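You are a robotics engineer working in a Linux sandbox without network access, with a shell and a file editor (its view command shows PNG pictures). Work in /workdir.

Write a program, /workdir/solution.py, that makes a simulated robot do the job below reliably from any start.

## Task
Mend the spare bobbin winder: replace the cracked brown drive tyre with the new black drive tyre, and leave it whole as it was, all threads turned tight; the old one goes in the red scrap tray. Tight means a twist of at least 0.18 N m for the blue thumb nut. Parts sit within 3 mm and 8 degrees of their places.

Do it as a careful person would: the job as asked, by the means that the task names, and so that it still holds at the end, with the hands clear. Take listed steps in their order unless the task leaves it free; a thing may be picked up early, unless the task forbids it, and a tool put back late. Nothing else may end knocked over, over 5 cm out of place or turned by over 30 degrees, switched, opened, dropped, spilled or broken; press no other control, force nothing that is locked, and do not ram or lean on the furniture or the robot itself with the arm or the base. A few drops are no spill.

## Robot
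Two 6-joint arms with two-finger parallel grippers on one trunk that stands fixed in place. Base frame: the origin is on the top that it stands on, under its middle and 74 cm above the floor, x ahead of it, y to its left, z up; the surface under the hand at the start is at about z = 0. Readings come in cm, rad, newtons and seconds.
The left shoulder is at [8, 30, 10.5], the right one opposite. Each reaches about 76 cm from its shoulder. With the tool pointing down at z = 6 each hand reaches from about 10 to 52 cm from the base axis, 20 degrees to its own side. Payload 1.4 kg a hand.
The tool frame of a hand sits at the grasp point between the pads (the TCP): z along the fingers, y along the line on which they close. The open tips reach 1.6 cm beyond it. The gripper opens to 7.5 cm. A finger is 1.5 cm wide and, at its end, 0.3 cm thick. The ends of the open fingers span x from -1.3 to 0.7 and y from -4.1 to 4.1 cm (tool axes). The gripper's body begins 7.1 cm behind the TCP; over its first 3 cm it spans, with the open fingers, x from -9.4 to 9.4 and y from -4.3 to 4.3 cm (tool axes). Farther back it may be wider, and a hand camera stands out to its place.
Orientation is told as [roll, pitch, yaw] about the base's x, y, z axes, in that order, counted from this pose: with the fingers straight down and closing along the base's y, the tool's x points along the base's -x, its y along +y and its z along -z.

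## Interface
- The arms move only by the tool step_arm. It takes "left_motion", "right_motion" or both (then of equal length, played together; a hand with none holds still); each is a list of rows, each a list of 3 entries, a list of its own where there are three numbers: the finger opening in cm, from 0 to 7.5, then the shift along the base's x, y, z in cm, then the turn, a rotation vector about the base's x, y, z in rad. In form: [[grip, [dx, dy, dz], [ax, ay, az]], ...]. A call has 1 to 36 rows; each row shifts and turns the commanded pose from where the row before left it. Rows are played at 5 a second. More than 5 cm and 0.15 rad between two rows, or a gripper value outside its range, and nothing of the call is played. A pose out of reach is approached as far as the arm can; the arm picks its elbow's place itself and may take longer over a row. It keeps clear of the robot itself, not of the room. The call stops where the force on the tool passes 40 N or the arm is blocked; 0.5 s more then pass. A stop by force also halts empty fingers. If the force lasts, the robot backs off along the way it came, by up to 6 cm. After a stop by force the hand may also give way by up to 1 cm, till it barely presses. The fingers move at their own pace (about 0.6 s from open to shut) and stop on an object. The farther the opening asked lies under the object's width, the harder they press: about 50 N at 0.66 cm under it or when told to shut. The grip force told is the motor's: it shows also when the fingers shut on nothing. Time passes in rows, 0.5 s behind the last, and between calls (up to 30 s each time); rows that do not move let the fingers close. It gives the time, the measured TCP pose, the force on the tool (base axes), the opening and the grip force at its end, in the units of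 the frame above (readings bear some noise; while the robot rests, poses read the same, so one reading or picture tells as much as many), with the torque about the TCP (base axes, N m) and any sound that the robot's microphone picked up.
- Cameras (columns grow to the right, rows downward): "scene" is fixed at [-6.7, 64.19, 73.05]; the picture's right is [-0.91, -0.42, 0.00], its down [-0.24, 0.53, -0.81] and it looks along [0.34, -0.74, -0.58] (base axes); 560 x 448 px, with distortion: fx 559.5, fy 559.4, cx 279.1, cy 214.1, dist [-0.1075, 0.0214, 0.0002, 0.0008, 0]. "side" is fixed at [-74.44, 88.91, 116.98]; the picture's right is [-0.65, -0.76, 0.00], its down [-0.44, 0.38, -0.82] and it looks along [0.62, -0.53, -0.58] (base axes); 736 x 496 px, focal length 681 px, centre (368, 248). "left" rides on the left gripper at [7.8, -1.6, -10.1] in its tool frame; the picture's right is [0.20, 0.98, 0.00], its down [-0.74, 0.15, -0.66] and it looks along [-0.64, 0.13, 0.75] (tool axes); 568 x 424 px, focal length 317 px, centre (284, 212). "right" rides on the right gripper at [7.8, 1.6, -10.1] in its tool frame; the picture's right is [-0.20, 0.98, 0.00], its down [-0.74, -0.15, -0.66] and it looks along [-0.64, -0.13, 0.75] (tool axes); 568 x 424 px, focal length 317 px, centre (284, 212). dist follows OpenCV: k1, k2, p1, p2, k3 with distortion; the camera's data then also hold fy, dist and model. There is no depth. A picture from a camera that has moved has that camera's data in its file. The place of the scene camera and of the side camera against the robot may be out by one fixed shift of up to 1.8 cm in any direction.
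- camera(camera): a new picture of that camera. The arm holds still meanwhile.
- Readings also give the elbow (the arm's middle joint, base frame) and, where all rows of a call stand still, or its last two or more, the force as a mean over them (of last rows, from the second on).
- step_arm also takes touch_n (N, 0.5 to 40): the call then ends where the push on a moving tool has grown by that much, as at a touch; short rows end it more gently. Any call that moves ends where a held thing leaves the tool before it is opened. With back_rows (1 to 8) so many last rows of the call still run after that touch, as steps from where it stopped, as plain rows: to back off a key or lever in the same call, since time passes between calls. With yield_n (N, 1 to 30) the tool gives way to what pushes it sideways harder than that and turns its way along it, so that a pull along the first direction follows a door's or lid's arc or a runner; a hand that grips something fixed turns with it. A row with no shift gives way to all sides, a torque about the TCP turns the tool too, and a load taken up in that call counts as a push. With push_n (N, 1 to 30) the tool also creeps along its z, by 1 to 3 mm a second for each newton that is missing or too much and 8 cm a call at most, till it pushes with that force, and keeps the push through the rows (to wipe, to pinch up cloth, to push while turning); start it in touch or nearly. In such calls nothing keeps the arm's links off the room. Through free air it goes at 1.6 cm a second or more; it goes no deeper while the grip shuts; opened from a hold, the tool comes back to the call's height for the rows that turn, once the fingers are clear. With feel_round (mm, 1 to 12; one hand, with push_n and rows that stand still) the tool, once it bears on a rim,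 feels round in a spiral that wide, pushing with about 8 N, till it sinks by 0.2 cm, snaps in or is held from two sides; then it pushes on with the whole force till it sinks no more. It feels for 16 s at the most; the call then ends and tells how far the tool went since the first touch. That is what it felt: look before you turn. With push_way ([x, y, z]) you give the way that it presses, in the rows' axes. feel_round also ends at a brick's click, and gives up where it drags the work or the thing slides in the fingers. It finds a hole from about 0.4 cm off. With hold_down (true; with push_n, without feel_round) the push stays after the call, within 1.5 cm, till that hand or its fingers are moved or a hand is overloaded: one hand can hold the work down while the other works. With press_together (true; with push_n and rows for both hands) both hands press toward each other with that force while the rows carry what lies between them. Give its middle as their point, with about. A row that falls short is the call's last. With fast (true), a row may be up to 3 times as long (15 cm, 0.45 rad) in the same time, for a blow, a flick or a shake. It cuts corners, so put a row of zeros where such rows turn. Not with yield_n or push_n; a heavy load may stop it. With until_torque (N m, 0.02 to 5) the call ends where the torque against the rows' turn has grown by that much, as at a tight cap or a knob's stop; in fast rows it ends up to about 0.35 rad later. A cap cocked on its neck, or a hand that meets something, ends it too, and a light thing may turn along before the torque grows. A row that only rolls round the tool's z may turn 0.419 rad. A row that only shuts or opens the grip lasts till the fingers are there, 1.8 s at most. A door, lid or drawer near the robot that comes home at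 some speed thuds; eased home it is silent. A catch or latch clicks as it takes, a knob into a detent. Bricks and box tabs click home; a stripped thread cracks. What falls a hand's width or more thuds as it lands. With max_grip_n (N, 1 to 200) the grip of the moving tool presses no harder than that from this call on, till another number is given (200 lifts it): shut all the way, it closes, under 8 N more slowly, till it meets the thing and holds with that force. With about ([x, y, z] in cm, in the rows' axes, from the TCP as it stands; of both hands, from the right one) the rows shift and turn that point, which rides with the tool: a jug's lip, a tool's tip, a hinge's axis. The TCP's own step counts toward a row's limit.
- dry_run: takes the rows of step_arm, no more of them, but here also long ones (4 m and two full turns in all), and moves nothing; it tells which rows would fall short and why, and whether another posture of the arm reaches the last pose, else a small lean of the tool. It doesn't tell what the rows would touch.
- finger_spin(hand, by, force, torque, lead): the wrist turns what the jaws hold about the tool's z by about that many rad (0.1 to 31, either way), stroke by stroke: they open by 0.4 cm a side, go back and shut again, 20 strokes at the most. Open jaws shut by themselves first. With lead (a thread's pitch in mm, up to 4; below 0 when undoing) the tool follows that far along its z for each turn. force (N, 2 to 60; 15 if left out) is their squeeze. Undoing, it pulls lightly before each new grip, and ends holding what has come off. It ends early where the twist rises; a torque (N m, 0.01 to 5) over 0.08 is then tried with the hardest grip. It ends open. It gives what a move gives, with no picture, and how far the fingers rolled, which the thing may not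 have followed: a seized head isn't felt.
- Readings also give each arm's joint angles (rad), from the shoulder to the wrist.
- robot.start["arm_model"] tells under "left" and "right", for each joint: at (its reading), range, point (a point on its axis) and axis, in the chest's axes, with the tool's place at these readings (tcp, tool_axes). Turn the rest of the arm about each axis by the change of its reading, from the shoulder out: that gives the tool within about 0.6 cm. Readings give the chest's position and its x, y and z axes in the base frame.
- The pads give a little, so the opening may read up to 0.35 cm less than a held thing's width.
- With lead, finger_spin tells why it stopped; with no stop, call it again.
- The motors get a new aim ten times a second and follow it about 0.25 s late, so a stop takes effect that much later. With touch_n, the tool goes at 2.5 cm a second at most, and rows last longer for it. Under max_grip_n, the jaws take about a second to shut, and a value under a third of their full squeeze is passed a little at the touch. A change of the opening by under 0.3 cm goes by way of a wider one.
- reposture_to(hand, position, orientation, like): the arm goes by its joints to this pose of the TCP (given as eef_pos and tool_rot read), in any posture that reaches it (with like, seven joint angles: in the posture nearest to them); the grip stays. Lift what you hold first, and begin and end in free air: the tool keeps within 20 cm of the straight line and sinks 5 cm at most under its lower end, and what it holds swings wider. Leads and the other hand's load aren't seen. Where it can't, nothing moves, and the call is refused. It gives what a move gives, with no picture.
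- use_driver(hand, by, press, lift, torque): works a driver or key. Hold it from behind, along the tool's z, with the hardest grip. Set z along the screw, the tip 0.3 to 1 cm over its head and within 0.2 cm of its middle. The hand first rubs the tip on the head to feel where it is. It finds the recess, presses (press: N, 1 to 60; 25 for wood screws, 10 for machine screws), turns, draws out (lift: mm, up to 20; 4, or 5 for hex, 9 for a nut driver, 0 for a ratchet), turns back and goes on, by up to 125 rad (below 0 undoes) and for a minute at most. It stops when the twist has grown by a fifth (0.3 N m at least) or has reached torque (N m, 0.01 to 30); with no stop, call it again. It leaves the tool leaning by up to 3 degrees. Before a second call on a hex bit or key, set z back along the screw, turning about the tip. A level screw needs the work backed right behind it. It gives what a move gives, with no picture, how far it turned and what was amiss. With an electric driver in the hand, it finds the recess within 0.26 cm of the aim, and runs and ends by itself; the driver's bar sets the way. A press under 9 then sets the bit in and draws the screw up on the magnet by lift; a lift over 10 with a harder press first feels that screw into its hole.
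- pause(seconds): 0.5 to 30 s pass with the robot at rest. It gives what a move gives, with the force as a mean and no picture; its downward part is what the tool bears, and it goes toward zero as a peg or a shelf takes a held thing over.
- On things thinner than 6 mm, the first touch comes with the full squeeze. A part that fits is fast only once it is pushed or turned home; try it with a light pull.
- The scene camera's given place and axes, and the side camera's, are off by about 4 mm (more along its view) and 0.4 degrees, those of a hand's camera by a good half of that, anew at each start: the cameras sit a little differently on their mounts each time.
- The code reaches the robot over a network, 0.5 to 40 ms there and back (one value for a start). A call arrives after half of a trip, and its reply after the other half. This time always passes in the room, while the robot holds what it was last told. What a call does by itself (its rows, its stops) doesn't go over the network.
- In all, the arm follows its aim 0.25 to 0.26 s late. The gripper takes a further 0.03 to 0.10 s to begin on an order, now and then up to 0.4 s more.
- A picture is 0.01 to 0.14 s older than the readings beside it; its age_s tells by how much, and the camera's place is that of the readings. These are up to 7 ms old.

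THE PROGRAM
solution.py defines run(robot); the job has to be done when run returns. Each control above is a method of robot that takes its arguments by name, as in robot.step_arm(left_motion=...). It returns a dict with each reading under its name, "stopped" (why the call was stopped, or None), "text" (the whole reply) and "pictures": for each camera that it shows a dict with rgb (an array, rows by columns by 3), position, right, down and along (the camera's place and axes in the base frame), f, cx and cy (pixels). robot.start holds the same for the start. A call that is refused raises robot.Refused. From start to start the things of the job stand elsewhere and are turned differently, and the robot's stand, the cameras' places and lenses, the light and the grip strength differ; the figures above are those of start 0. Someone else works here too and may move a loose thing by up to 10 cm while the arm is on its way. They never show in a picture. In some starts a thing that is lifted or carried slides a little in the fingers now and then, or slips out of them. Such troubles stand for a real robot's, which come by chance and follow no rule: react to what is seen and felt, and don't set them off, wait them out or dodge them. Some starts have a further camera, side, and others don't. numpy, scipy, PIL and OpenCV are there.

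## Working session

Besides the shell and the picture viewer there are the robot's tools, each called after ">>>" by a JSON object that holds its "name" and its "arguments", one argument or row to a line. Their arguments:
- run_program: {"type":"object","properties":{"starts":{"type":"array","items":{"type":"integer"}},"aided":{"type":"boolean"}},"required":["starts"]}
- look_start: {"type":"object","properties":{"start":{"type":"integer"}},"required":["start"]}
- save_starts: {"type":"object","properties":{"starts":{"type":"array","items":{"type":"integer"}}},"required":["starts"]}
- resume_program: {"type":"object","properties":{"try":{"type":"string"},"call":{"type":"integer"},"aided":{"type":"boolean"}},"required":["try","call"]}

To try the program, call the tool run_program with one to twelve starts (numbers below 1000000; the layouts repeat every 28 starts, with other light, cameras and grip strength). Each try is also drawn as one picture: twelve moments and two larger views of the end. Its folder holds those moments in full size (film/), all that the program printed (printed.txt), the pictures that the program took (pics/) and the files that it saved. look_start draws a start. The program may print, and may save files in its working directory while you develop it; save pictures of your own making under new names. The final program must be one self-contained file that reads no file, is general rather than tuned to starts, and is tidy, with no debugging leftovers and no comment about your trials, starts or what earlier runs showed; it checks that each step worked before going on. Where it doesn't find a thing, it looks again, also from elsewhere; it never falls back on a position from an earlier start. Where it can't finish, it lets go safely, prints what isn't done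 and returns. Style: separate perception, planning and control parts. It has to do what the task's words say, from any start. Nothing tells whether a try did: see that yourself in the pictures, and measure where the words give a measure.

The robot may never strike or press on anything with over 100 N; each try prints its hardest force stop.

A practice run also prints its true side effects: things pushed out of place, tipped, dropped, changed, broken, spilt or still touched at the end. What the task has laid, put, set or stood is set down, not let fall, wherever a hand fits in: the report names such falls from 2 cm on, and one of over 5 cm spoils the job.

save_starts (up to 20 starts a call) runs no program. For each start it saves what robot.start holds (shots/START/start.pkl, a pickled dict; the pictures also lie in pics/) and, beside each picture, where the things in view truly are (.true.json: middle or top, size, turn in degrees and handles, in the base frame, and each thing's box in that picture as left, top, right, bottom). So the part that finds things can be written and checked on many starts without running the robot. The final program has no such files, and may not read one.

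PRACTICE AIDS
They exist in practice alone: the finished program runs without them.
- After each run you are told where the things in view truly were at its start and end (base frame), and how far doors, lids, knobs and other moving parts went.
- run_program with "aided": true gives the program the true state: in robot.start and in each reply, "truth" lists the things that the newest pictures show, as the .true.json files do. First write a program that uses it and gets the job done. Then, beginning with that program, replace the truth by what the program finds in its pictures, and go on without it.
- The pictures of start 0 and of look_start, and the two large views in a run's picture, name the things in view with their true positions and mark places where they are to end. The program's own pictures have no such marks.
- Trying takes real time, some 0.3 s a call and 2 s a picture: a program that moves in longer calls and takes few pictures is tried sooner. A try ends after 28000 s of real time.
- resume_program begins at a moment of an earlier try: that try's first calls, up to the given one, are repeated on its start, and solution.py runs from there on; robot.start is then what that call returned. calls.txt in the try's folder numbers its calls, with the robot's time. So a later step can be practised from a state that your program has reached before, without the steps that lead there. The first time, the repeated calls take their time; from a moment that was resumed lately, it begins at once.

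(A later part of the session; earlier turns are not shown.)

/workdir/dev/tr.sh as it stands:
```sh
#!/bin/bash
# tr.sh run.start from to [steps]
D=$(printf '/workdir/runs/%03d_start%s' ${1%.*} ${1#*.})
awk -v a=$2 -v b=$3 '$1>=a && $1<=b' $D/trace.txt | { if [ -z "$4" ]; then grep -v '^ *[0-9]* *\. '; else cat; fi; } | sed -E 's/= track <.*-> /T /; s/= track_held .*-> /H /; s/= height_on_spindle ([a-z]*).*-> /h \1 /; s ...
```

>>> {"name": "run_program", "arguments": {
  "starts": [112,114,115,116,117,118,119,120,125,126,130,132],
  "aided": true
}}

```text
start 112: the program ran to its end; ended at 363 s after 212 calls; force stops 0; side effects: none; picture: runs/013_start112/film.png
truly, at the start (base frame, cm): spare winder body middle [33.2, -8.2, 5.6], turned -98.0 degrees; black drive tyre middle [17.3, 2.5, 1.6], turned 12.0 degrees; clamp plate middle [33.5, -6.0, 7.3], turned -98.0 degrees; brass collar middle [33.5, -6.0, 8.5], turned -98.0 degrees; blue thumb nut middle [33.5, -6.0, 9.9], turned -98.0 degrees; cracked brown drive tyre middle [33.5, -6.0, 6.0], turned -98.0 degrees; scrap tray top [39.7, -27.1, 1.6], turned -91.0 degrees; black release collar middle [42.2, 26.4, 2.4], turned -90.0 degrees; tension disc middle [42.2, 32.8, 2.3], turned -90.0 degrees; black release collar middle [36.0, 26.4, 2.4], turned -90.0 degrees; red scrap tray middle [39.7, -27.1, 2.3], turned -91.0 degrees; tension disc middle [36.0, 32.8, 2.3], turned -90.0 degrees; tension unit kit board middle [36.0, 29.6, 1.3], turned -90.0 degrees; black release collar middle [48.4, 26.4, 2.4], turned -90.0 degrees; tension disc middle [48.4, 32.8, 2.3], turned -90.0 degrees; red cone spring middle [42.2, 20.0, 2.9], turned -90.0 degrees
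truly, at the end (base frame, cm): spare winder body middle [33.3, -8.2, 5.6], turned -98.0 degrees; black drive tyre middle [17.3, 2.5, 1.6], turned 12.0 degrees; clamp plate middle [31.9, -10.6, 5.8], turned -106.0 degrees; brass collar middle [43.1, -13.9, 1.8], turned -115.0 degrees; blue thumb nut middle [24.8, -19.0, 2.0], turned 174.0 degrees; cracked brown drive tyre middle [33.6, -6.0, 6.0], turned -98.0 degrees; scrap tray top [39.7, -27.1, 1.6], turned -91.0 degrees; black release collar middle [36.0, 26.4, 2.4], turned -90.0 degrees; black release collar middle [42.2, 26.4, 2.4], turned -90.0 degrees; red scrap tray middle [39.7, -27.1, 2.3], turned -91.0 degrees; tension disc middle [36.0, 32.8, 2.3], turned -90.0 degrees; tension disc middle [42.2, 32.8, 2.3], turned -90.0 degrees; tension unit kit board middle [36.0, 29.6, 1.3], turned -90.0 degrees; green cone spring middle [36.0, 20.0, 2.9], turned -90.0 degrees; red cone spring middle [42.2, 20.0, 2.9], turned -90.0 degrees; black release collar middle [48.4, 26.4, 2.4], turned -90.0 degrees
take off the blue thumb nut: the blue thumb nut slipped out of the fingers
take off the clamp plate: the clamp plate slipped out of the fingers
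take off the clamp plate: the left hand can't get at the clamp plate
take off the clamp plate: the left hand can't get at the clamp plate
take off the clamp plate: the left hand can't get at the clamp plate
take off the clamp plate: the left hand can't get at the clamp plate
take off the clamp plate: the left hand can't get at the clamp plate
Not done: take off the clamp plate; lay the old tyre in the scrap tray; fit the new black tyre; fit the clamp plate; fit the brass collar; do up the thumb nut
calls 212 clock 363 real 631

start 114: the program ran to its end; ended at 693 s after 495 calls; force stops 0; side effects: none; picture: runs/013_start114/film.png
truly, at the start (base frame, cm): spare winder body middle [35.5, 4.1, 5.6], turned -139.0 degrees; black drive tyre middle [18.9, -15.5, 1.8], turned 68.0 degrees; clamp plate middle [37.1, 5.5, 7.3], turned -139.0 degrees; blue thumb nut middle [37.1, 5.5, 9.9], turned -139.0 degrees; cracked brown drive tyre middle [37.1, 5.5, 6.0], turned -139.0 degrees; scrap tray top [32.7, -14.7, 1.6], turned -161.0 degrees; red cone spring middle [42.2, 30.0, 2.9], turned -90.0 degrees; green cone spring middle [36.0, 30.0, 2.9], turned -90.0 degrees; tension knob middle [42.2, 23.6, 2.2], turned -90.0 degrees; tension knob middle [36.0, 23.6, 2.2], turned -90.0 degrees; black release collar middle [42.2, 36.4, 2.4], turned -90.0 degrees; black release collar middle [36.0, 36.4, 2.4], turned -90.0 degrees; yellow cone spring middle [48.4, 30.0, 2.9], turned -90.0 degrees; tension knob middle [48.4, 23.6, 2.2], turned -90.0 degrees; black release collar middle [48.4, 36.4, 2.4], turned -90.0 degrees; tension unit kit board middle [36.0, 39.6, 1.3], turned -90.0 degrees
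truly, at the end (base frame, cm): spare winder body middle [35.5, 4.1, 5.6], turned -139.0 degrees; black drive tyre middle [37.2, 5.5, 6.0], turned 86.0 degrees; clamp plate middle [37.2, 5.5, 7.3], turned -154.0 degrees; brass collar middle [37.2, 5.5, 8.5], turned -145.0 degrees; blue thumb nut middle [37.1, 5.5, 9.9], turned -107.0 degrees; cracked brown drive tyre middle [32.5, -14.4, 2.2], turned -167.0 degrees; scrap tray top [32.8, -14.7, 1.6], turned -161.0 degrees; red cone spring middle [42.2, 30.0, 2.9], turned -90.0 degrees; green cone spring middle [36.0, 30.0, 2.9], turned -90.0 degrees; tension knob middle [42.2, 23.6, 2.2], turned -90.0 degrees; tension knob middle [36.0, 23.6, 2.2], turned -90.0 degrees; black release collar middle [42.2, 36.4, 2.4], turned -90.0 degrees; black release collar middle [36.0, 36.4, 2.4], turned -90.0 degrees; yellow cone spring middle [48.4, 30.0, 2.9], turned -90.0 degrees; tension knob middle [48.4, 23.6, 2.2], turned -90.0 degrees; black release collar middle [48.4, 36.4, 2.4], turned -90.0 degrees
fit the clamp plate: the clamp plate slipped out of the fingers
do up the thumb nut: the blue thumb nut slipped out of the fingers
The winder is mended.
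calls 495 clock 693 real 1231

start 115: the program ran to its end; ended at 690 s after 471 calls; force stops 0; side effects: none; picture: runs/013_start115/film.png
truly, at the start (base frame, cm): spare winder body middle [21.8, 3.5, 5.6], turned -69.0 degrees; black drive tyre middle [27.2, -11.2, 1.8], turned -106.0 degrees; clamp plate middle [21.0, 5.6, 7.3], turned -69.0 degrees; blue thumb nut middle [21.0, 5.6, 9.9], turned -69.0 degrees; cracked brown drive tyre middle [21.0, 5.6, 6.0], turned -69.0 degrees; scrap tray top [37.2, -16.7, 1.6], turned -88.0 degrees; red cone spring middle [42.2, 30.0, 2.9], turned -90.0 degrees; green cone spring middle [36.0, 30.0, 2.9], turned -90.0 degrees; tension knob middle [42.2, 23.6, 2.2], turned -90.0 degrees; tension knob middle [36.0, 23.6, 2.2], turned -90.0 degrees; black release collar middle [42.2, 36.4, 2.4], turned -90.0 degrees; black release collar middle [36.0, 36.4, 2.4], turned -90.0 degrees; yellow cone spring middle [48.4, 30.0, 2.9], turned -90.0 degrees; tension knob middle [48.4, 23.6, 2.2], turned -90.0 degrees; black release collar middle [48.4, 36.4, 2.4], turned -90.0 degrees; tension unit base middle [27.2, 29.4, 4.5], turned -90.0 degrees
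truly, at the end (base frame, cm): spare winder body middle [21.8, 3.6, 5.6], turned -69.0 degrees; black drive tyre middle [21.1, 5.6, 6.0], turned -121.0 degrees; clamp plate middle [21.1, 5.6, 7.3], turned -82.0 degrees; brass collar middle [21.1, 5.6, 8.5], turned -82.0 degrees; blue thumb nut middle [21.1, 5.6, 9.9], turned -106.0 degrees; cracked brown drive tyre middle [37.5, -16.8, 2.2], turned -1.0 degrees; scrap tray top [37.3, -16.7, 1.6], turned -88.0 degrees; red cone spring middle [42.2, 30.0, 2.9], turned -90.0 degrees; green cone spring middle [36.0, 30.0, 2.9], turned -90.0 degrees; tension knob middle [42.2, 23.6, 2.2], turned -90.0 degrees; tension knob middle [36.0, 23.6, 2.2], turned -90.0 degrees; black release collar middle [42.2, 36.4, 2.4], turned -90.0 degrees; black release collar middle [36.0, 36.4, 2.4], turned -90.0 degrees; yellow cone spring middle [48.4, 30.0, 2.9], turned -90.0 degrees; black release collar middle [48.4, 36.4, 2.4], turned -90.0 degrees; tension unit base middle [27.2, 29.4, 4.5], turned -90.0 degrees
lay the old tyre in the scrap tray: the cracked brown tyre slipped out of the fingers
The winder is mended.
calls 471 clock 690 real 1189

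start 116: the program ran to its end; ended at 753 s after 522 calls; force stops 0; side effects: none; picture: runs/013_start116/film.png
truly, at the start (base frame, cm): spare winder body middle [24.0, 4.5, 5.6], turned -83.0 degrees; black drive tyre middle [21.7, -16.1, 1.8], turned 125.0 degrees; clamp plate middle [23.8, 6.7, 7.3], turned -83.0 degrees; brass collar middle [23.8, 6.7, 8.5], turned -83.0 degrees; blue thumb nut middle [23.8, 6.7, 9.9], turned -83.0 degrees; cracked brown drive tyre middle [23.8, 6.7, 6.0], turned -83.0 degrees; scrap tray top [36.1, -10.1, 1.6], turned 97.0 degrees; red cone spring middle [42.2, 30.0, 2.9], turned -90.0 degrees; green cone spring middle [36.0, 30.0, 2.9], turned -90.0 degrees; tension knob middle [42.2, 23.6, 2.2], turned -90.0 degrees; tension knob middle [36.0, 23.6, 2.2], turned -90.0 degrees; black release collar middle [42.2, 36.4, 2.4], turned -90.0 degrees; black release collar middle [36.0, 36.4, 2.4], turned -90.0 degrees; yellow cone spring middle [48.4, 30.0, 2.9], turned -90.0 degrees; tension knob middle [48.4, 23.6, 2.2], turned -90.0 degrees; black release collar middle [48.4, 36.4, 2.4], turned -90.0 degrees
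truly, at the end (base frame, cm): spare winder body middle [24.0, 4.6, 5.6], turned -83.0 degrees; black drive tyre middle [23.7, 6.7, 6.0], turned 133.0 degrees; clamp plate middle [23.7, 6.7, 7.3], turned -81.0 degrees; brass collar middle [23.7, 6.7, 8.5], turned -2.0 degrees; blue thumb nut middle [23.8, 6.7, 9.9], turned -10.0 degrees; cracked brown drive tyre middle [35.7, -10.6, 2.2], turned -49.0 degrees; scrap tray top [36.1, -10.1, 1.6], turned 97.0 degrees; red cone spring middle [42.2, 30.0, 2.9], turned -90.0 degrees; green cone spring middle [36.0, 30.0, 2.9], turned -90.0 degrees; tension knob middle [42.2, 23.6, 2.2], turned -90.0 degrees; tension knob middle [36.0, 23.6, 2.2], turned -90.0 degrees; black release collar middle [42.2, 36.4, 2.4], turned -90.0 degrees; black release collar middle [36.0, 36.4, 2.4], turned -90.0 degrees; yellow cone spring middle [48.4, 30.0, 2.9], turned -90.0 degrees; tension knob middle [48.4, 23.6, 2.2], turned -90.0 degrees; black release collar middle [48.4, 36.4, 2.4], turned -90.0 degrees
fit the new black tyre: the new black tyre slipped out of the fingers
fit the brass collar: the brass collar slipped out of the fingers
do up the thumb nut: the blue thumb nut slipped out of the fingers
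The winder is mended.
calls 522 clock 753 real 1322

start 117: the program ran to its end; ended at 508 s after 409 calls; force stops 0; side effects: none; picture: runs/013_start117/film.png
truly, at the start (base frame, cm): spare winder body middle [28.0, 8.9, 5.6], turned -85.0 degrees; black drive tyre middle [14.5, 12.7, 1.8], turned -160.0 degrees; clamp plate middle [27.8, 11.1, 7.3], turned -85.0 degrees; brass collar middle [27.8, 11.1, 8.5], turned -85.0 degrees; blue thumb nut middle [27.8, 11.1, 9.9], turned -85.0 degrees; cracked brown drive tyre middle [27.8, 11.1, 6.0], turned -85.0 degrees; scrap tray top [34.0, -14.2, 1.6], turned -93.0 degrees; tension knob middle [37.2, 28.6, 2.2], turned -90.0 degrees; tension knob middle [43.4, 28.6, 2.2], turned -90.0 degrees; red cone spring middle [37.2, 35.0, 2.9], turned -90.0 degrees; yellow cone spring middle [43.4, 35.0, 2.9], turned -90.0 degrees; tension knob middle [31.0, 28.6, 2.2], turned -90.0 degrees; green cone spring middle [31.0, 35.0, 2.9], turned -90.0 degrees; black release collar middle [37.2, 41.4, 2.4], turned -90.0 degrees; black release collar middle [43.4, 41.4, 2.4], turned -90.0 degrees; black release collar middle [31.0, 41.4, 2.4], turned -90.0 degrees
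truly, at the end (base frame, cm): spare winder body middle [27.9, 8.9, 5.6], turned -84.0 degrees; black drive tyre middle [27.7, 11.0, 6.0], turned -94.0 degrees; clamp plate middle [27.7, 11.0, 7.3], turned -84.0 degrees; brass collar middle [27.7, 11.1, 8.6], turned -84.0 degrees; blue thumb nut middle [40.5, 13.0, 2.8], turned -84.0 degrees; cracked brown drive tyre middle [34.1, -14.9, 2.2], turned -78.0 degrees; scrap tray top [34.0, -14.3, 1.6], turned -93.0 degrees; tension knob middle [37.2, 28.6, 2.2], turned -90.0 degrees; tension knob middle [43.4, 28.6, 2.2], turned -90.0 degrees; red cone spring middle [37.2, 35.0, 2.9], turned -90.0 degrees; yellow cone spring middle [43.4, 35.0, 2.9], turned -90.0 degrees; tension knob middle [31.0, 28.6, 2.2], turned -90.0 degrees; green cone spring middle [31.0, 35.0, 2.9], turned -90.0 degrees; black release collar middle [37.2, 41.4, 2.4], turned -90.0 degrees; black release collar middle [43.4, 41.4, 2.4], turned -90.0 degrees; black release collar middle [31.0, 41.4, 2.4], turned -90.0 degrees
do up the thumb nut: the blue thumb nut slipped out of the fingers
do up the thumb nut: the blue thumb nut isn't where it was
do up the thumb nut: the blue thumb nut isn't where it was
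do up the thumb nut: the blue thumb nut isn't where it was
do up the thumb nut: the blue thumb nut isn't where it was
do up the thumb nut: the blue thumb nut isn't where it was
Not done: do up the thumb nut
calls 409 clock 508 real 842

start 118: the program ran to its end; ended at 356 s after 244 calls; force stops 0; side effects: none; picture: runs/013_start118/film.png
truly, at the start (base frame, cm): spare winder body middle [36.7, -7.9, 5.6], turned -70.0 degrees; black drive tyre middle [20.6, -13.1, 1.8], turned 78.0 degrees; clamp plate middle [35.9, -5.8, 7.3], turned -70.0 degrees; brass collar middle [35.9, -5.8, 8.5], turned -70.0 degrees; blue thumb nut middle [35.9, -5.8, 9.9], turned -70.0 degrees; cracked brown drive tyre middle [35.9, -5.8, 6.0], turned -70.0 degrees; scrap tray top [30.1, -31.8, 1.6], turned 120.0 degrees; black release collar middle [42.2, 26.4, 2.4], turned -90.0 degrees; tension disc middle [42.2, 32.8, 2.3], turned -90.0 degrees; black release collar middle [36.0, 26.4, 2.4], turned -90.0 degrees; tension disc middle [36.0, 32.8, 2.3], turned -90.0 degrees; tension unit kit board middle [36.0, 29.6, 1.3], turned -90.0 degrees; black release collar middle [48.4, 26.4, 2.4], turned -90.0 degrees; tension disc middle [48.4, 32.8, 2.3], turned -90.0 degrees; red cone spring middle [42.2, 20.0, 2.9], turned -90.0 degrees; green cone spring middle [36.0, 20.0, 2.9], turned -90.0 degrees
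truly, at the end (base frame, cm): spare winder body middle [36.7, -7.9, 5.6], turned -70.0 degrees; black drive tyre middle [20.6, -13.1, 1.8], turned 78.0 degrees; clamp plate middle [35.9, -5.8, 7.3], turned -70.0 degrees; brass collar middle [35.9, -5.8, 8.6], turned -70.0 degrees; blue thumb nut middle [32.1, -12.0, 2.8], turned -69.0 degrees; cracked brown drive tyre middle [36.0, -5.8, 6.0], turned -70.0 degrees; scrap tray top [30.1, -31.8, 1.6], turned 120.0 degrees; black release collar middle [42.2, 26.4, 2.4], turned -90.0 degrees; tension disc middle [42.2, 32.8, 2.3], turned -90.0 degrees; black release collar middle [36.0, 26.4, 2.4], turned -90.0 degrees; tension disc middle [36.0, 32.8, 2.3], turned -90.0 degrees; tension unit kit board middle [36.0, 29.6, 1.3], turned -90.0 degrees; black release collar middle [48.4, 26.4, 2.4], turned -90.0 degrees; tension disc middle [48.4, 32.8, 2.3], turned -90.0 degrees; red cone spring middle [42.2, 20.0, 2.9], turned -90.0 degrees; tension disc middle [42.2, 39.2, 2.3], turned -90.0 degrees
take off the blue thumb nut: the blue thumb nut slipped out of the fingers
take off the blue thumb nut: the blue thumb nut isn't where it was
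take off the blue thumb nut: the blue thumb nut isn't where it was
take off the blue thumb nut: the blue thumb nut isn't where it was
take off the blue thumb nut: the blue thumb nut isn't where it was
take off the blue thumb nut: the right hand can't get at the blue thumb nut
Not done: take off the blue thumb nut; take off the brass collar; take off the clamp plate; lay the old tyre in the scrap tray; fit the new black tyre; fit the clamp plate; fit the brass collar; do up the thumb nut
calls 244 clock 356 real 601

start 119: the program ran to its end; ended at 351 s after 188 calls; force stops 0; side effects: none; picture: runs/013_start119/film.png
truly, at the start (base frame, cm): spare winder body middle [31.3, 1.8, 5.6], turned -76.0 degrees; black drive tyre middle [23.3, -13.5, 1.8], turned -91.0 degrees; clamp plate middle [30.8, 4.0, 7.3], turned -76.0 degrees; brass collar middle [30.8, 4.0, 8.5], turned -76.0 degrees; blue thumb nut middle [30.8, 4.0, 9.9], turned -76.0 degrees; cracked brown drive tyre middle [30.8, 4.0, 6.0], turned -76.0 degrees; scrap tray top [41.7, -19.1, 1.6], turned -80.0 degrees; red cone spring middle [42.2, 30.0, 2.9], turned -90.0 degrees; green cone spring middle [36.0, 30.0, 2.9], turned -90.0 degrees; tension knob middle [42.2, 23.6, 2.2], turned -90.0 degrees; tension knob middle [36.0, 23.6, 2.2], turned -90.0 degrees; black release collar middle [42.2, 36.4, 2.4], turned -90.0 degrees; black release collar middle [36.0, 36.4, 2.4], turned -90.0 degrees; yellow cone spring middle [48.4, 30.0, 2.9], turned -90.0 degrees; tension knob middle [48.4, 23.6, 2.2], turned -90.0 degrees; black release collar middle [48.4, 36.4, 2.4], turned -90.0 degrees
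truly, at the end (base frame, cm): spare winder body middle [31.3, 1.8, 5.6], turned -76.0 degrees; black drive tyre middle [23.3, -13.6, 1.8], turned -91.0 degrees; clamp plate middle [37.1, 1.4, 3.5], turned -41.0 degrees; brass collar middle [23.2, -3.2, 1.8], turned -11.0 degrees; blue thumb nut middle [40.9, 9.5, 2.0], turned 178.0 degrees; cracked brown drive tyre middle [30.8, 4.0, 6.0], turned -73.0 degrees; scrap tray top [41.7, -19.1, 1.6], turned -80.0 degrees; red cone spring middle [42.2, 30.0, 2.9], turned -90.0 degrees; green cone spring middle [36.0, 30.0, 2.9], turned -90.0 degrees; tension knob middle [42.2, 23.6, 2.2], turned -90.0 degrees; black release collar middle [42.2, 36.4, 2.4], turned -90.0 degrees; tension knob middle [36.0, 23.6, 2.2], turned -90.0 degrees; black release collar middle [36.0, 36.4, 2.4], turned -90.0 degrees; yellow cone spring middle [48.4, 30.0, 2.9], turned -90.0 degrees; red scrap tray middle [41.7, -19.1, 2.3], turned -80.0 degrees; tension knob middle [48.4, 23.6, 2.2], turned -90.0 degrees
take off the clamp plate: the clamp plate slipped out of the fingers
take off the clamp plate: the right hand can't get at the clamp plate
take off the clamp plate: the right hand can't get at the clamp plate
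take off the clamp plate: the right hand can't get at the clamp plate
take off the clamp plate: the right hand can't get at the clamp plate
take off the clamp plate: the right hand can't get at the clamp plate
Not done: take off the clamp plate; lay the old tyre in the scrap tray; fit the new black tyre; fit the clamp plate; fit the brass collar; do up the thumb nut
calls 188 clock 351 real 599

start 120: the program ran to its end; ended at 278 s after 138 calls; force stops 0; side effects: none; picture: runs/013_start120/film.png
truly, at the start (base frame, cm): spare winder body middle [25.3, 8.9, 5.6], turned -101.0 degrees; black drive tyre middle [14.2, -12.3, 1.8], turned -125.0 degrees; clamp plate middle [25.8, 11.0, 7.3], turned -101.0 degrees; brass collar middle [25.8, 11.0, 8.5], turned -101.0 degrees; blue thumb nut middle [25.8, 11.0, 9.9], turned -101.0 degrees; cracked brown drive tyre middle [25.8, 11.0, 6.0], turned -101.0 degrees; scrap tray top [33.1, -14.2, 1.6], turned -94.0 degrees; tension knob middle [37.2, 28.6, 2.2], turned -90.0 degrees; tension knob middle [43.4, 28.6, 2.2], turned -90.0 degrees; red cone spring middle [37.2, 35.0, 2.9], turned -90.0 degrees; yellow cone spring middle [43.4, 35.0, 2.9], turned -90.0 degrees; tension knob middle [31.0, 28.6, 2.2], turned -90.0 degrees; green cone spring middle [31.0, 35.0, 2.9], turned -90.0 degrees; black release collar middle [37.2, 41.4, 2.4], turned -90.0 degrees; black release collar middle [43.4, 41.4, 2.4], turned -90.0 degrees; black release collar middle [31.0, 41.4, 2.4], turned -90.0 degrees
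truly, at the end (base frame, cm): spare winder body middle [25.3, 8.9, 5.6], turned -101.0 degrees; black drive tyre middle [14.2, -12.3, 1.8], turned -125.0 degrees; clamp plate middle [25.8, 11.0, 7.3], turned -101.0 degrees; brass collar middle [25.8, 11.0, 8.5], turned -101.0 degrees; blue thumb nut middle [25.8, 11.0, 9.9], turned -101.0 degrees; cracked brown drive tyre middle [25.8, 11.0, 6.0], turned -101.0 degrees; scrap tray top [33.1, -14.2, 1.6], turned -94.0 degrees; tension knob middle [37.2, 28.6, 2.2], turned -90.0 degrees; tension knob middle [43.4, 28.6, 2.2], turned -90.0 degrees; red cone spring middle [37.2, 35.0, 2.9], turned -90.0 degrees; yellow cone spring middle [43.4, 35.0, 2.9], turned -90.0 degrees; tension knob middle [31.0, 28.6, 2.2], turned -90.0 degrees; green cone spring middle [31.0, 35.0, 2.9], turned -90.0 degrees; black release collar middle [37.2, 41.4, 2.4], turned -90.0 degrees; black release collar middle [43.4, 41.4, 2.4], turned -90.0 degrees; black release collar middle [31.0, 41.4, 2.4], turned -90.0 degrees
look round the bench: the right arm stopped on its way (out of reach)
look round the bench: the right arm stopped on its way (out of reach)
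look round the bench: the right arm stopped on its way (stopped in row 21 (right hand): the arm was blocked (forearm on something outside); the commanded pose is now the measured one)
look round the bench: the right arm stopped on its way (out of reach)
look round the bench: the right arm stopped on its way (out of reach)
look round the bench: the right arm stopped on its way (stopped in row 21 (right hand): the arm was blocked (forearm on something outside); the commanded pose is now the measured one)
Not done: look round the bench; take off the blue thumb nut; take off the brass collar; take off the clamp plate; lay the old tyre in the scrap tray; fit the new black tyre; fit the clamp plate; fit the brass collar; do up the thumb nut
calls 138 clock 278 real 339

start 125: the program ran to its end; ended at 310 s after 168 calls; force stops 0; side effects: none; picture: runs/013_start125/film.png
truly, at the start (base frame, cm): spare winder body middle [30.2, 3.2, 5.6], turned -108.0 degrees; black drive tyre middle [20.3, 0.1, 1.8], turned -102.0 degrees; clamp plate middle [30.9, 5.3, 7.3], turned -108.0 degrees; blue thumb nut middle [30.9, 5.3, 9.9], turned -108.0 degrees; cracked brown drive tyre middle [30.9, 5.3, 6.0], turned -108.0 degrees; scrap tray top [26.7, -17.2, 1.6], turned -123.0 degrees; red cone spring middle [42.2, 30.0, 2.9], turned -90.0 degrees; green cone spring middle [36.0, 30.0, 2.9], turned -90.0 degrees; tension knob middle [42.2, 23.6, 2.2], turned -90.0 degrees; tension knob middle [36.0, 23.6, 2.2], turned -90.0 degrees; black release collar middle [42.2, 36.4, 2.4], turned -90.0 degrees; black release collar middle [36.0, 36.4, 2.4], turned -90.0 degrees; yellow cone spring middle [48.4, 30.0, 2.9], turned -90.0 degrees; tension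 knob middle [48.4, 23.6, 2.2], turned -90.0 degrees; black release collar middle [48.4, 36.4, 2.4], turned -90.0 degrees; tension unit kit board middle [36.0, 39.6, 1.3], turned -90.0 degrees
truly, at the end (base frame, cm): spare winder body middle [30.2, 3.2, 5.6], turned -108.0 degrees; black drive tyre middle [20.3, 0.0, 1.8], turned -102.0 degrees; clamp plate middle [30.9, 5.3, 7.3], turned -108.0 degrees; brass collar middle [30.9, 5.3, 8.6], turned -108.0 degrees; blue thumb nut middle [36.5, 5.2, 2.8], turned -109.0 degrees; cracked brown drive tyre middle [30.9, 5.3, 6.0], turned -108.0 degrees; scrap tray top [26.7, -17.2, 1.6], turned -123.0 degrees; red cone spring middle [42.2, 30.0, 2.9], turned -90.0 degrees; green cone spring middle [36.0, 30.0, 2.9], turned -90.0 degrees; tension knob middle [42.2, 23.6, 2.2], turned -90.0 degrees; tension knob middle [36.0, 23.6, 2.2], turned -90.0 degrees; black release collar middle [42.2, 36.4, 2.4], turned -90.0 degrees; black release collar middle [36.0, 36.4, 2.4], turned -90.0 degrees; yellow cone spring middle [48.4, 30.0, 2.9], turned -90.0 degrees; tension knob middle [48.4, 23.6, 2.2], turned -90.0 degrees; black release collar middle [48.4, 36.4, 2.4], turned -90.0 degrees
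take off the blue thumb nut: the blue thumb nut slipped out of the fingers
take off the blue thumb nut: the blue thumb nut isn't where it was
take off the blue thumb nut: the blue thumb nut isn't where it was
take off the blue thumb nut: the right hand can't get at the blue thumb nut
take off the blue thumb nut: the right hand can't get at the blue thumb nut
take off the blue thumb nut: the right hand can't get at the blue thumb nut
Not done: take off the blue thumb nut; take off the brass collar; take off the clamp plate; lay the old tyre in the scrap tray; fit the new black tyre; fit the clamp plate; fit the brass collar; do up the thumb nut
calls 168 clock 310 real 547

start 126: the program ran to its end; ended at 564 s after 442 calls; force stops 0; side effects: none; picture: runs/013_start126/film.png
truly, at the start (base frame, cm): spare winder body middle [24.8, 3.8, 5.6], turned -59.0 degrees; black drive tyre middle [11.7, 5.7, 1.6], turned 113.0 degrees; clamp plate middle [23.6, 5.7, 7.3], turned -59.0 degrees; brass collar middle [23.6, 5.7, 8.5], turned -59.0 degrees; blue thumb nut middle [23.6, 5.7, 9.9], turned -59.0 degrees; cracked brown drive tyre middle [23.6, 5.7, 6.0], turned -59.0 degrees; scrap tray top [37.1, -14.6, 1.6], turned -83.0 degrees; tension knob middle [37.2, 28.6, 2.2], turned -90.0 degrees; tension knob middle [43.4, 28.6, 2.2], turned -90.0 degrees; red cone spring middle [37.2, 35.0, 2.9], turned -90.0 degrees; yellow cone spring middle [43.4, 35.0, 2.9], turned -90.0 degrees; tension knob middle [31.0, 28.6, 2.2], turned -90.0 degrees; green cone spring middle [31.0, 35.0, 2.9], turned -90.0 degrees; black release collar middle [37.2, 41.4, 2.4], turned -90.0 degrees; black release collar middle [43.4, 41.4, 2.4], turned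 -90.0 degrees; black release collar middle [31.0, 41.4, 2.4], turned -90.0 degrees
truly, at the end (base frame, cm): spare winder body middle [24.8, 3.8, 5.6], turned -59.0 degrees; black drive tyre middle [23.6, 5.6, 6.0], turned -87.0 degrees; clamp plate middle [23.6, 5.6, 7.3], turned -60.0 degrees; brass collar middle [29.9, 6.4, 1.8], turned -48.0 degrees; blue thumb nut middle [33.5, 10.4, 2.0], turned -158.0 degrees; cracked brown drive tyre middle [36.9, -14.9, 2.2], turned -84.0 degrees; scrap tray top [37.1, -14.6, 1.6], turned -83.0 degrees; tension knob middle [37.2, 28.6, 2.2], turned -90.0 degrees; tension knob middle [43.4, 28.6, 2.2], turned -90.0 degrees; red cone spring middle [37.2, 35.0, 2.9], turned -90.0 degrees; yellow cone spring middle [43.4, 35.0, 2.9], turned -90.0 degrees; tension knob middle [31.0, 28.6, 2.2], turned -90.0 degrees; green cone spring middle [31.0, 35.0, 2.9], turned -90.0 degrees; black release collar middle [37.2, 41.4, 2.4], turned -90.0 degrees; black release collar middle [43.4, 41.4, 2.4], turned -90.0 degrees; black release collar middle [31.0, 41.4, 2.4], turned -90.0 degrees
lay the old tyre in the scrap tray: the cracked brown tyre slipped out of the fingers
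fit the brass collar: the brass collar slipped out of the fingers
fit the brass collar: the brass collar isn't where it was
fit the brass collar: the brass collar isn't where it was
fit the brass collar: the brass collar isn't where it was
fit the brass collar: the brass collar isn't where it was
fit the brass collar: the brass collar isn't where it was
Not done: fit the brass collar; do up the thumb nut
calls 442 clock 564 real 958

start 130: the program ran to its end; ended at 850 s after 619 calls; force stops 0; side effects: none; picture: runs/013_start130/film.png
truly, at the start (base frame, cm): spare winder body middle [37.2, 4.5, 5.6], turned -131.0 degrees; black drive tyre middle [25.5, -13.4, 1.8], turned 0.0 degrees; clamp plate middle [38.7, 6.1, 7.3], turned -131.0 degrees; blue thumb nut middle [38.7, 6.1, 9.9], turned -131.0 degrees; cracked brown drive tyre middle [38.7, 6.1, 6.0], turned -131.0 degrees; scrap tray top [37.3, -13.4, 1.6], turned 109.0 degrees; red cone spring middle [42.2, 30.0, 2.9], turned -90.0 degrees; green cone spring middle [36.0, 30.0, 2.9], turned -90.0 degrees; tension knob middle [42.2, 23.6, 2.2], turned -90.0 degrees; black release collar middle [42.2, 36.4, 2.4], turned -90.0 degrees; tension knob middle [36.0, 23.6, 2.2], turned -90.0 degrees; black release collar middle [36.0, 36.4, 2.4], turned -90.0 degrees; yellow cone spring middle [48.4, 30.0, 2.9], turned -90.0 degrees; tension knob middle [48.4, 23.6, 2.2], turned -90.0 degrees; black release collar middle [48.4, 36.4, 2.4], turned -90.0 degrees; tension unit kit board middle [36.0, 39.6, 1.3], turned -90.0 degrees
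truly, at the end (base frame, cm): spare winder body middle [37.3, 4.4, 5.6], turned -131.0 degrees; black drive tyre middle [38.8, 6.0, 6.0], turned 30.0 degrees; clamp plate middle [38.7, 6.0, 7.3], turned -133.0 degrees; brass collar middle [38.7, 6.0, 8.5], turned 2.0 degrees; blue thumb nut middle [38.7, 6.0, 9.9], turned 12.0 degrees; cracked brown drive tyre middle [37.4, -13.3, 2.2], turned -137.0 degrees; scrap tray top [37.3, -13.4, 1.6], turned 109.0 degrees; red cone spring middle [42.2, 30.0, 2.9], turned -90.0 degrees; green cone spring middle [36.0, 30.0, 2.9], turned -90.0 degrees; black release collar middle [42.2, 36.4, 2.4], turned -90.0 degrees; black release collar middle [36.0, 36.4, 2.4], turned -90.0 degrees; tension knob middle [48.4, 23.6, 2.2], turned -90.0 degrees; black release collar middle [48.4, 36.4, 2.4], turned -90.0 degrees; tension unit kit board middle [36.0, 39.6, 1.3], turned -90.0 degrees; tension unit base middle [27.2, 29.4, 4.5], turned -90.0 degrees; tension disc middle [42.2, 42.8, 2.3], turned -90.0 degrees
take off the blue thumb nut: the blue thumb nut isn't on the spindle
take off the brass collar: the brass collar slipped out of the fingers
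lay the old tyre in the scrap tray: the cracked brown tyre slipped out of the fingers
do up the thumb nut: the blue thumb nut slipped out of the fingers
do up the thumb nut: the fingers didn't get round the blue thumb nut
The winder is mended.
calls 619 clock 850 real 1514

start 132: the program ran to its end; ended at 769 s after 559 calls; force stops 0; side effects: none; picture: runs/013_start132/film.png
truly, at the start (base frame, cm): spare winder body middle [32.9, 9.7, 5.6], turned -93.0 degrees; black drive tyre middle [18.9, 12.9, 1.5], turned 71.0 degrees; clamp plate middle [33.0, 11.9, 7.3], turned -93.0 degrees; blue thumb nut middle [33.0, 11.9, 9.9], turned -93.0 degrees; cracked brown drive tyre middle [33.0, 11.9, 6.0], turned -93.0 degrees; scrap tray top [23.8, -9.7, 1.6], turned -60.0 degrees; tension knob middle [42.2, 28.6, 2.2], turned -90.0 degrees; tension knob middle [36.0, 28.6, 2.2], turned -90.0 degrees; red cone spring middle [42.2, 35.0, 2.9], turned -90.0 degrees; green cone spring middle [36.0, 35.0, 2.9], turned -90.0 degrees; tension knob middle [48.4, 28.6, 2.2], turned -90.0 degrees; yellow cone spring middle [48.4, 35.0, 2.9], turned -90.0 degrees; black release collar middle [42.2, 41.4, 2.4], turned -90.0 degrees; black release collar middle [36.0, 41.4, 2.4], turned -90.0 degrees; tension unit base middle [27.2, 34.4, 4.5], turned -90.0 degrees; black release collar middle [48.4, 41.4, 2.4], turned -90.0 degrees
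truly, at the end (base frame, cm): spare winder body middle [32.9, 9.7, 5.6], turned -92.0 degrees; black drive tyre middle [33.0, 12.0, 6.0], turned 38.0 degrees; clamp plate middle [33.0, 12.0, 7.3], turned -105.0 degrees; brass collar middle [33.1, 11.9, 8.5], turned -151.0 degrees; blue thumb nut middle [33.0, 11.9, 9.9], turned -113.0 degrees; cracked brown drive tyre middle [23.6, -10.0, 2.2], turned 143.0 degrees; scrap tray top [23.8, -9.7, 1.6], turned -60.0 degrees; tension knob middle [42.2, 28.6, 2.2], turned -90.0 degrees; tension knob middle [36.0, 28.6, 2.2], turned -90.0 degrees; red cone spring middle [42.2, 35.0, 2.9], turned -90.0 degrees; green cone spring middle [36.0, 35.0, 2.9], turned -90.0 degrees; tension knob middle [48.4, 28.6, 2.2], turned -90.0 degrees; yellow cone spring middle [48.4, 35.0, 2.9], turned -90.0 degrees; tension unit base middle [27.2, 34.4, 4.5], turned -90.0 degrees; black release collar middle [48.4, 41.4, 2.4], turned -90.0 degrees; tension unit kit board middle [36.0, 44.6, 1.3], turned -90.0 degrees
take off the brass collar: the brass collar slipped out of the fingers
take off the clamp plate: the clamp plate slipped out of the fingers
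take off the clamp plate: the clamp plate slipped out of the fingers
lay the old tyre in the scrap tray: the cracked brown tyre slipped out of the fingers
The winder is mended.
calls 559 clock 768 real 1387
```

```bash
cd /workdir && W=260 dev/tr.sh 13.120 22 75 s | cut -c1-260
```

```text
 22 > find_winder 
 22 > fixed_view scene
 23 = spot_part nut 9.10 -> ((.96,[24.90,13.20,9.10]))
 23 > sight_winder L [24.90,13.20,1.20]
 23 > look_at [24.90,13.20,7.20] 7.00 L
 23 > travel L <24.60,13.47,14.20 y-.73>
 24 . L 18r g7.5 d[-15.41,-15.76,3.90] r[-.06,-.24,-.72] -> [24.32,13.82,15.98] [.00,-.22,-.72] F[1, -1, 0] T[.01,.03,-.02] w7.50/0 
 25 = spot_part nut 9.10 -> ((1.00,[25.50,10.80,9.10]))
 25 = acquire_winder [25.50,10.80,1.20] -> <25.36,10.45,1.19 y-1.80 a.023,.030>q.81n563 [1.1s]
 25 = acquire_winder [24.90,13.20,1.20] -> <25.36,10.45,1.20 y-1.80 a.023,.030>q.81n563 [1.1s]
 25 < sight_winder True
 25 = spot_part nut 9.10 -> ((.96,[24.90,13.20,9.10]))
 25 = spot_part nut 9.10 -> ((.98,[25.50,12.00,9.10]))
 25 > find_tray 
 26 . L 19r g7.5 d[15.44,15.83,-4.44] r[.04,.26,.71] -> [39.72,29.64,12.09] [-.04,-.00,-.00] F[-1, 0, 0] T[.02,.00,.04] w7.50/0 
 26 > fixed_view scene
 27 = spot_tray -> <33.30,-13.80,1.20 y1.44>
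 27 > find_part black
 27 > fixed_view scene
 28 = spot_part black 4.35 -> ()
 28 = spot_part black 1.20 -> ((.58,[6.30,-20.70,1.20]),(.56,[36.30,-.30,1.20]),(.49,[18.30,-10.20,1.20]))
 28 > look_at [6.30,-20.70,1.20] 9.00
 28 > travel R <6.25,-22.30,10.20 y1.54>
 29 . R 30r g7.5 d[-33.33,6.91,-.73] r[.10,-.24,1.53] -> [14.29,-24.32,12.48] [.04,-.18,.59] F[1, 0, 0] T[.02,-.03,-.03] w7.50/0 right hand out of reach, approached as far as the arm can: row 19 (row 19: the arm would meet the robot's body; short by 1.1 cm and
 30 . R 11r g7.5 d[-8.02,1.62,-.82] r[.03,-.06,.94] -> [14.29,-24.32,12.48] [.04,-.18,.59] F[2, 0, 1] T[.01,-.04,-.01] w7.50/0 right hand out of reach, approached as far as the arm can: row 1 (row 1: the arm would meet the robot's body; short by 1.6 cm and .12
 31 . R 10r g7.5 d[-8.02,1.62,-.82] r[.03,-.06,.94] -> [14.28,-24.32,12.48] [.04,-.18,.59] F[2, -1, 1] T[.00,-.04,.01] w7.50/0 right hand out of reach, approached as far as the arm can: row 1 (row 1: the arm would meet the robot's body; short by 1.5 cm and .12
 31 ! SETBACK in travel: the right arm stopped on its way (out of reach)
 31 > recover black
 31 > find_winder 
 31 > sight_winder L [25.71,10.89,1.20]
 31 > look_at [25.71,10.89,7.20] 7.00 L
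 31 > travel L <25.42,11.17,14.20 y-.77>
 32 . R 20r g7.5 d[25.36,-5.47,-.66] r[-.07,.20,-.61] -> [39.21,-29.65,12.05] [.01,.03,.01] F[-2, 0, 0] T[.00,.02,.02] w7.50/0 the right forearm leant on something, up to 12 N
 33 . L 19r g7.5 d[-14.60,-18.13,4.26] r[-.07,-.25,-.76] -> [25.13,11.57,15.74] [-.03,-.22,-.76] F[1, -2, 1] T[.02,.02,-.03] w7.50/0 
 34 = spot_part nut 9.10 -> ((1.00,[25.80,10.80,9.10]))
 34 = acquire_winder [25.80,10.80,1.20] -> <25.83,10.87,1.24 y-1.80 a-.004,.003>q.82n527 [1.1s]
 34 = acquire_winder [25.71,10.89,1.20] -> <25.83,10.87,1.24 y-1.80 a-.004,.003>q.82n527 [1.1s]
 34 < sight_winder True
 34 > hover -.77
 34 > travel L <25.78,10.92,12.70 y-.77>
 35 . L 3r g7.5 d[.36,-.25,-1.45] r[-.01,.00,.01] -> [25.49,11.26,14.42] [-.04,-.23,-.75] F[0, -1, 1] T[.06,.04,.00] w7.50/0 
 35 > measure black
 36 T <25.78,11.02,1.10 y-1.79 a.003,.000>q.82n524
 36 h black (4.19,.00)
 36 ! SETBACK in measure: the new black tyre isn't on the spindle
 36 > look_round black
 36 > survey 
 36 > fixed_view scene
 37 > fixed_view side
 38 > find_winder 
 38 > sight_winder L [25.82,11.02,1.20]
 38 > look_at [25.82,11.02,7.20] 7.00 L
 38 > travel L <25.53,11.30,14.20 y-.76>
 39 . L 3r g7.5 d[-.43,.70,1.38] r[.01,.01,-.01] -> [25.04,11.90,15.31] [-.04,-.21,-.76] F[1, 0, -1] T[.01,-.01,-.03] w7.50/0 
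 40 = spot_part nut 9.10 -> ((1.00,[25.80,11.10,9.10]))
 40 = acquire_winder [25.80,11.10,1.20] -> <25.86,11.01,1.31 y-1.79 a-.001,.000>q.83n539 [1.4s]
 40 = acquire_winder [25.82,11.02,1.20] -> <25.86,11.01,1.31 y-1.79 a-.001,.000>q.83n539 [1.2s]
 40 < sight_winder True
 40 = spot_part nut 9.10 -> ((.98,[25.80,11.10,9.10]))
 40 = spot_part nut 9.10 -> ()
 40 > find_tray 
 40 > look_at [33.30,-13.80,1.20] 13.00
 40 > travel R <29.86,-15.84,14.20 y.54>
 41 . L 19r g7.5 d[14.64,17.78,-4.27] r[.08,.23,.76] -> [39.67,29.63,11.97] [-.04,.00,.00] F[0, 0, 2] T[-.04,.05,-.01] w7.50/0 
 42 . R 15r g7.5 d[-10.14,13.78,4.08] r[.06,-.27,.53] -> [29.25,-16.22,15.75] [.01,-.21,.53] F[3, 0, 2] T[.00,.05,.03] w7.50/0 
 43 = spot_tray -> <33.00,-14.40,1.20 y1.44>
 43 > find_part black
 43 > look_at [25.82,11.02,1.20] 13.00
 43 > travel L <22.93,13.79,14.20 y-.76>
 44 . R 15r g7.5 d[10.39,-13.58,-4.17] r[-.07,.26,-.54] -> [39.56,-29.54,12.33] [.01,.02,-.00] F[0, -1, 1] T[.02,.00,-.01] w7.50/0 
 45 . L 19r g7.5 d[-17.09,-15.57,4.35] r[-.07,-.25,-.75] -> [22.61,14.18,15.88] [-.04,-.22,-.75] F[0, 0, 1] T[.00,.04,-.02] w7.50/0 
 46 = spot_part black 4.35 -> ()
 46 = spot_part black 1.20 -> ()
 47 . L 19r g7.5 d[17.17,15.43,-4.35] r[.08,.24,.75] -> [39.81,29.47,11.96] [-.04,-.00,-.00] F[1, 0, 2] T[-.04,.02,.03] w7.50/0 
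 47 > fixed_view scene
 48 = spot_part black 4.35 -> ()
 48 = spot_part black 1.20 -> ((.59,[6.30,-20.70,1.20]),(.59,[36.00,-.30,1.20]),(.50,[18.30,-10.20,1.20]))
 48 > look_at [6.30,-20.70,1.20] 9.00
 48 > travel R <6.25,-22.30,10.20 y1.54>
 49 . R 30r g7.5 d[-33.42,7.01,-.20] r[.11,-.25,1.54] -> [14.85,-24.55,12.06] [.04,-.16,.55] F[1, -1, 1] T[.07,-.05,.02] w7.50/0 right hand out of reach, approached as far as the arm can: row 18 (row 18: the arm would meet the robot's body; short by .4 cm and 
 50 . R 11r g7.5 d[-8.58,1.85,-.40] r[.04,-.07,.98] -> [14.83,-24.51,12.06] [.04,-.16,.55] F[0, 0, 1] T[.01,.03,.01] w7.50/0 right hand out of reach, approached as far as the arm can: row 1 (row 1: the arm would meet the robot's body; short by 2.0 cm and .14 r
 51 . R 10r g7.5 d[-8.56,1.81,-.40] r[.04,-.07,.98] -> [14.82,-24.51,12.06] [.04,-.16,.55] F[1, 0, 0] T[.02,-.03,.00] w7.50/0 right hand out of reach, approached as far as the arm can: row 1 (row 1: the arm would meet the robot's body; short by 1.6 cm and .122
 51 ! SETBACK in travel: the right arm stopped on its way (out of reach)
 51 > recover black
 51 > find_winder 
 51 > sight_winder L [25.84,11.02,1.20]
 51 > look_at [25.84,11.02,7.20] 7.00 L
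 51 > travel L <25.55,11.29,14.20 y-.76>
 52 . R 19r g7.5 d[24.92,-5.28,.22] r[-.07,.18,-.57] -> [39.30,-29.59,12.31] [.01,.03,-.00] F[-3, 1, 0] T[.02,-.05,.00] w7.50/0 
 53 . L 19r g7.5 d[-14.49,-18.00,4.38] r[-.07,-.25,-.75] -> [25.31,11.59,15.82] [-.04,-.23,-.76] F[1, 0, 0] T[-.02,.05,.01] w7.50/0 
 54 = spot_part nut 9.10 -> ((1.00,[25.80,10.80,9.10]))
 54 = acquire_winder [25.80,10.80,1.20] -> <25.79,10.94,1.20 y-1.80 a-.001,-.002>q.83n525 [1.1s]
 54 = acquire_winder [25.84,11.02,1.20] -> <25.79,10.94,1.20 y-1.80 a-.001,-.002>q.83n525 [1.1s]
 54 < sight_winder True
 54 > hover -.77
 54 > travel L <25.77,10.91,12.70 y-.77>
 55 . L 3r g7.5 d[.08,-.52,-1.46] r[-.01,.01,-.01] -> [25.47,11.15,14.33] [-.04,-.23,-.76] F[0, 0, 1] T[.03,.07,.01] w7.50/0 
 55 > measure black
 56 T <25.75,10.86,1.04 y-1.80 a.003,.003>q.83n524
 56 h black (4.19,.00)
 56 ! SETBACK in measure: the new black tyre isn't on the spindle
 56 > look_round black
 56 > survey 
 56 > fixed_view scene
 57 > fixed_view side
 58 > find_winder 
 58 > sight_winder L [25.78,10.90,1.20]
 58 > look_at [25.78,10.90,7.20] 7.00 L
 58 > travel L <25.50,11.18,14.20 y-.77>
 59 . L 3r g7.5 d[-.36,.69,1.32] r[.01,.01,-.00] -> [25.14,11.61,15.40] [-.04,-.22,-.76] F[0, -1, 0] T[-.03,-.04,.02] w7.50/0 
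 60 = spot_part nut 9.10 -> ((1.00,[25.80,11.10,9.10]))
 60 = acquire_winder [25.80,11.10,1.20] -> <25.85,11.03,1.35 y-1.79 a-.000,-.001>q.82n531 [1.1s]
 60 = acquire_winder [25.78,10.90,1.20] -> <25.85,11.03,1.35 y-1.79 a-.000,-.001>q.82n531 [1.2s]
 60 < sight_winder True
 60 = spot_part nut 9.10 -> ((.96,[25.80,10.80,9.10]))
 60 = spot_part nut 9.10 -> ()
 60 > find_tray 
 60 > look_at [33.00,-14.40,1.20] 13.00
 60 > travel R <29.54,-16.40,14.20 y.52>
 61 . L 19r g7.5 d[14.76,17.91,-4.21] r[.08,.23,.76] -> [39.78,29.57,11.99] [-.04,-.00,.00] F[-1, 0, 1] T[-.01,.03,-.01] w7.50/0 
 62 . R 14r g7.5 d[-10.36,13.14,3.78] r[.05,-.27,.53] -> [29.10,-16.65,15.89] [-.00,-.22,.52] F[1, 0, 0] T[-.02,.02,.00] w7.50/0 
 63 = spot_tray -> <33.00,-14.40,1.20 y1.44>
 63 > find_part black
 63 > look_at [25.82,11.02,1.20] 13.00
 63 > travel L <22.93,13.79,14.20 y-.76>
 64 . R 15r g7.5 d[10.63,-13.09,-4.17] r[-.06,.27,-.53] -> [39.66,-29.66,12.33] [.01,.02,-.00] F[1, 0, 0] T[.00,-.02,-.02] w7.50/0 
 65 . L 19r g7.5 d[-17.09,-15.57,4.35] r[-.07,-.25,-.75] -> [22.69,14.17,15.86] [-.04,-.23,-.75] F[2, 0, 1] T[.01,-.02,-.02] w7.50/0 
 66 = spot_part black 4.35 -> ()
 66 = spot_part black 1.20 -> ()
 67 . L 19r g7.5 d[17.04,15.43,-4.35] r[.07,.25,.74] -> [39.71,29.44,12.06] [-.04,-.00,-.01] F[3, 0, 0] T[-.03,.02,.01] w7.50/0 
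 67 > fixed_view scene
 68 = spot_part black 4.35 -> ()
 68 = spot_part black 1.20 -> ((.62,[36.00,-.30,1.20]),(.58,[6.30,-20.70,1.20]),(.51,[45.60,19.80,1.20]))
 68 > look_at [36.00,-.30,1.20] 9.00
 68 > travel R <34.86,-1.43,10.20 y.78>
 69 . R 22r g7.5 d[-5.25,28.03,.23] r[.10,-.27,.78] -> [34.53,-1.77,12.23] [.00,-.23,.78] F[3, 1, 2] T[-.03,.05,.02] w7.50/0 
 70 = spot_part black 1.20 -> ()
 70 = acquire_part black [36.00,-.30,1.20] 5.00 -> None
 70 > look_at [6.30,-20.70,1.20] 9.00
 70 > travel R <6.25,-22.30,10.20 y1.54>
 71 . R 27r g7.5 d[-28.30,-21.01,-.31] r[.01,.01,.77] -> [13.97,-17.22,12.26] [-.00,-.22,1.03] F[0, 0, 0] T[-.05,.01,-.01] w7.50/0 STOP stopped in row 21 (right hand): the arm was blocked (forearm on something outside); the commanded pose is now the measured o
 71 ! SETBACK in travel: the right arm stopped on its way (stopped in row 21 (right hand): the arm was blocked (forearm on something outside); the commanded pose is now the measured one)
 71 > recover black
 71 > find_winder 
 71 > sight_winder L [25.84,11.01,1.20]
 71 > look_at [25.84,11.01,7.20] 7.00 L
 71 > travel L <25.56,11.29,14.20 y-.76>
 72 . R 21r g7.5 d[25.77,-12.57,.03] r[-.09,.25,-1.04] -> [39.60,-29.55,12.41] [.01,.02,-.00] F[-3, 0, -2] T[-.01,-.04,.04] w7.50/0 stops so far: 1
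 73 . L 19r g7.5 d[-14.48,-17.99,4.36] r[-.07,-.25,-.75] -> [25.19,11.41,16.25] [-.04,-.24,-.76] F[1, 0, 0] T[.01,.03,-.04] w7.50/0 stops so far: 1
 74 = spot_part nut 9.10 -> ((1.00,[26.10,10.80,9.10]))
 74 = acquire_winder [26.10,10.80,1.20] -> <25.81,10.95,1.19 y-1.80 a-.003,-.001>q.81n518 [1.1s]
 74 = acquire_winder [25.84,11.01,1.20] -> <25.81,10.95,1.19 y-1.80 a-.003,-.001>q.81n518 [1.0s]
 74 < sight_winder True
 74 > hover -.77
 74 > travel L <25.76,10.93,12.70 y-.77>
 75 . L 3r g7.5 d[.26,-.16,-1.71] r[.00,.00,.00] -> [25.48,11.21,14.64] [-.04,-.24,-.76] F[1, -1, 0] T[-.01,.03,.01] w7.50/0 stops so far: 1
 75 > measure black
```

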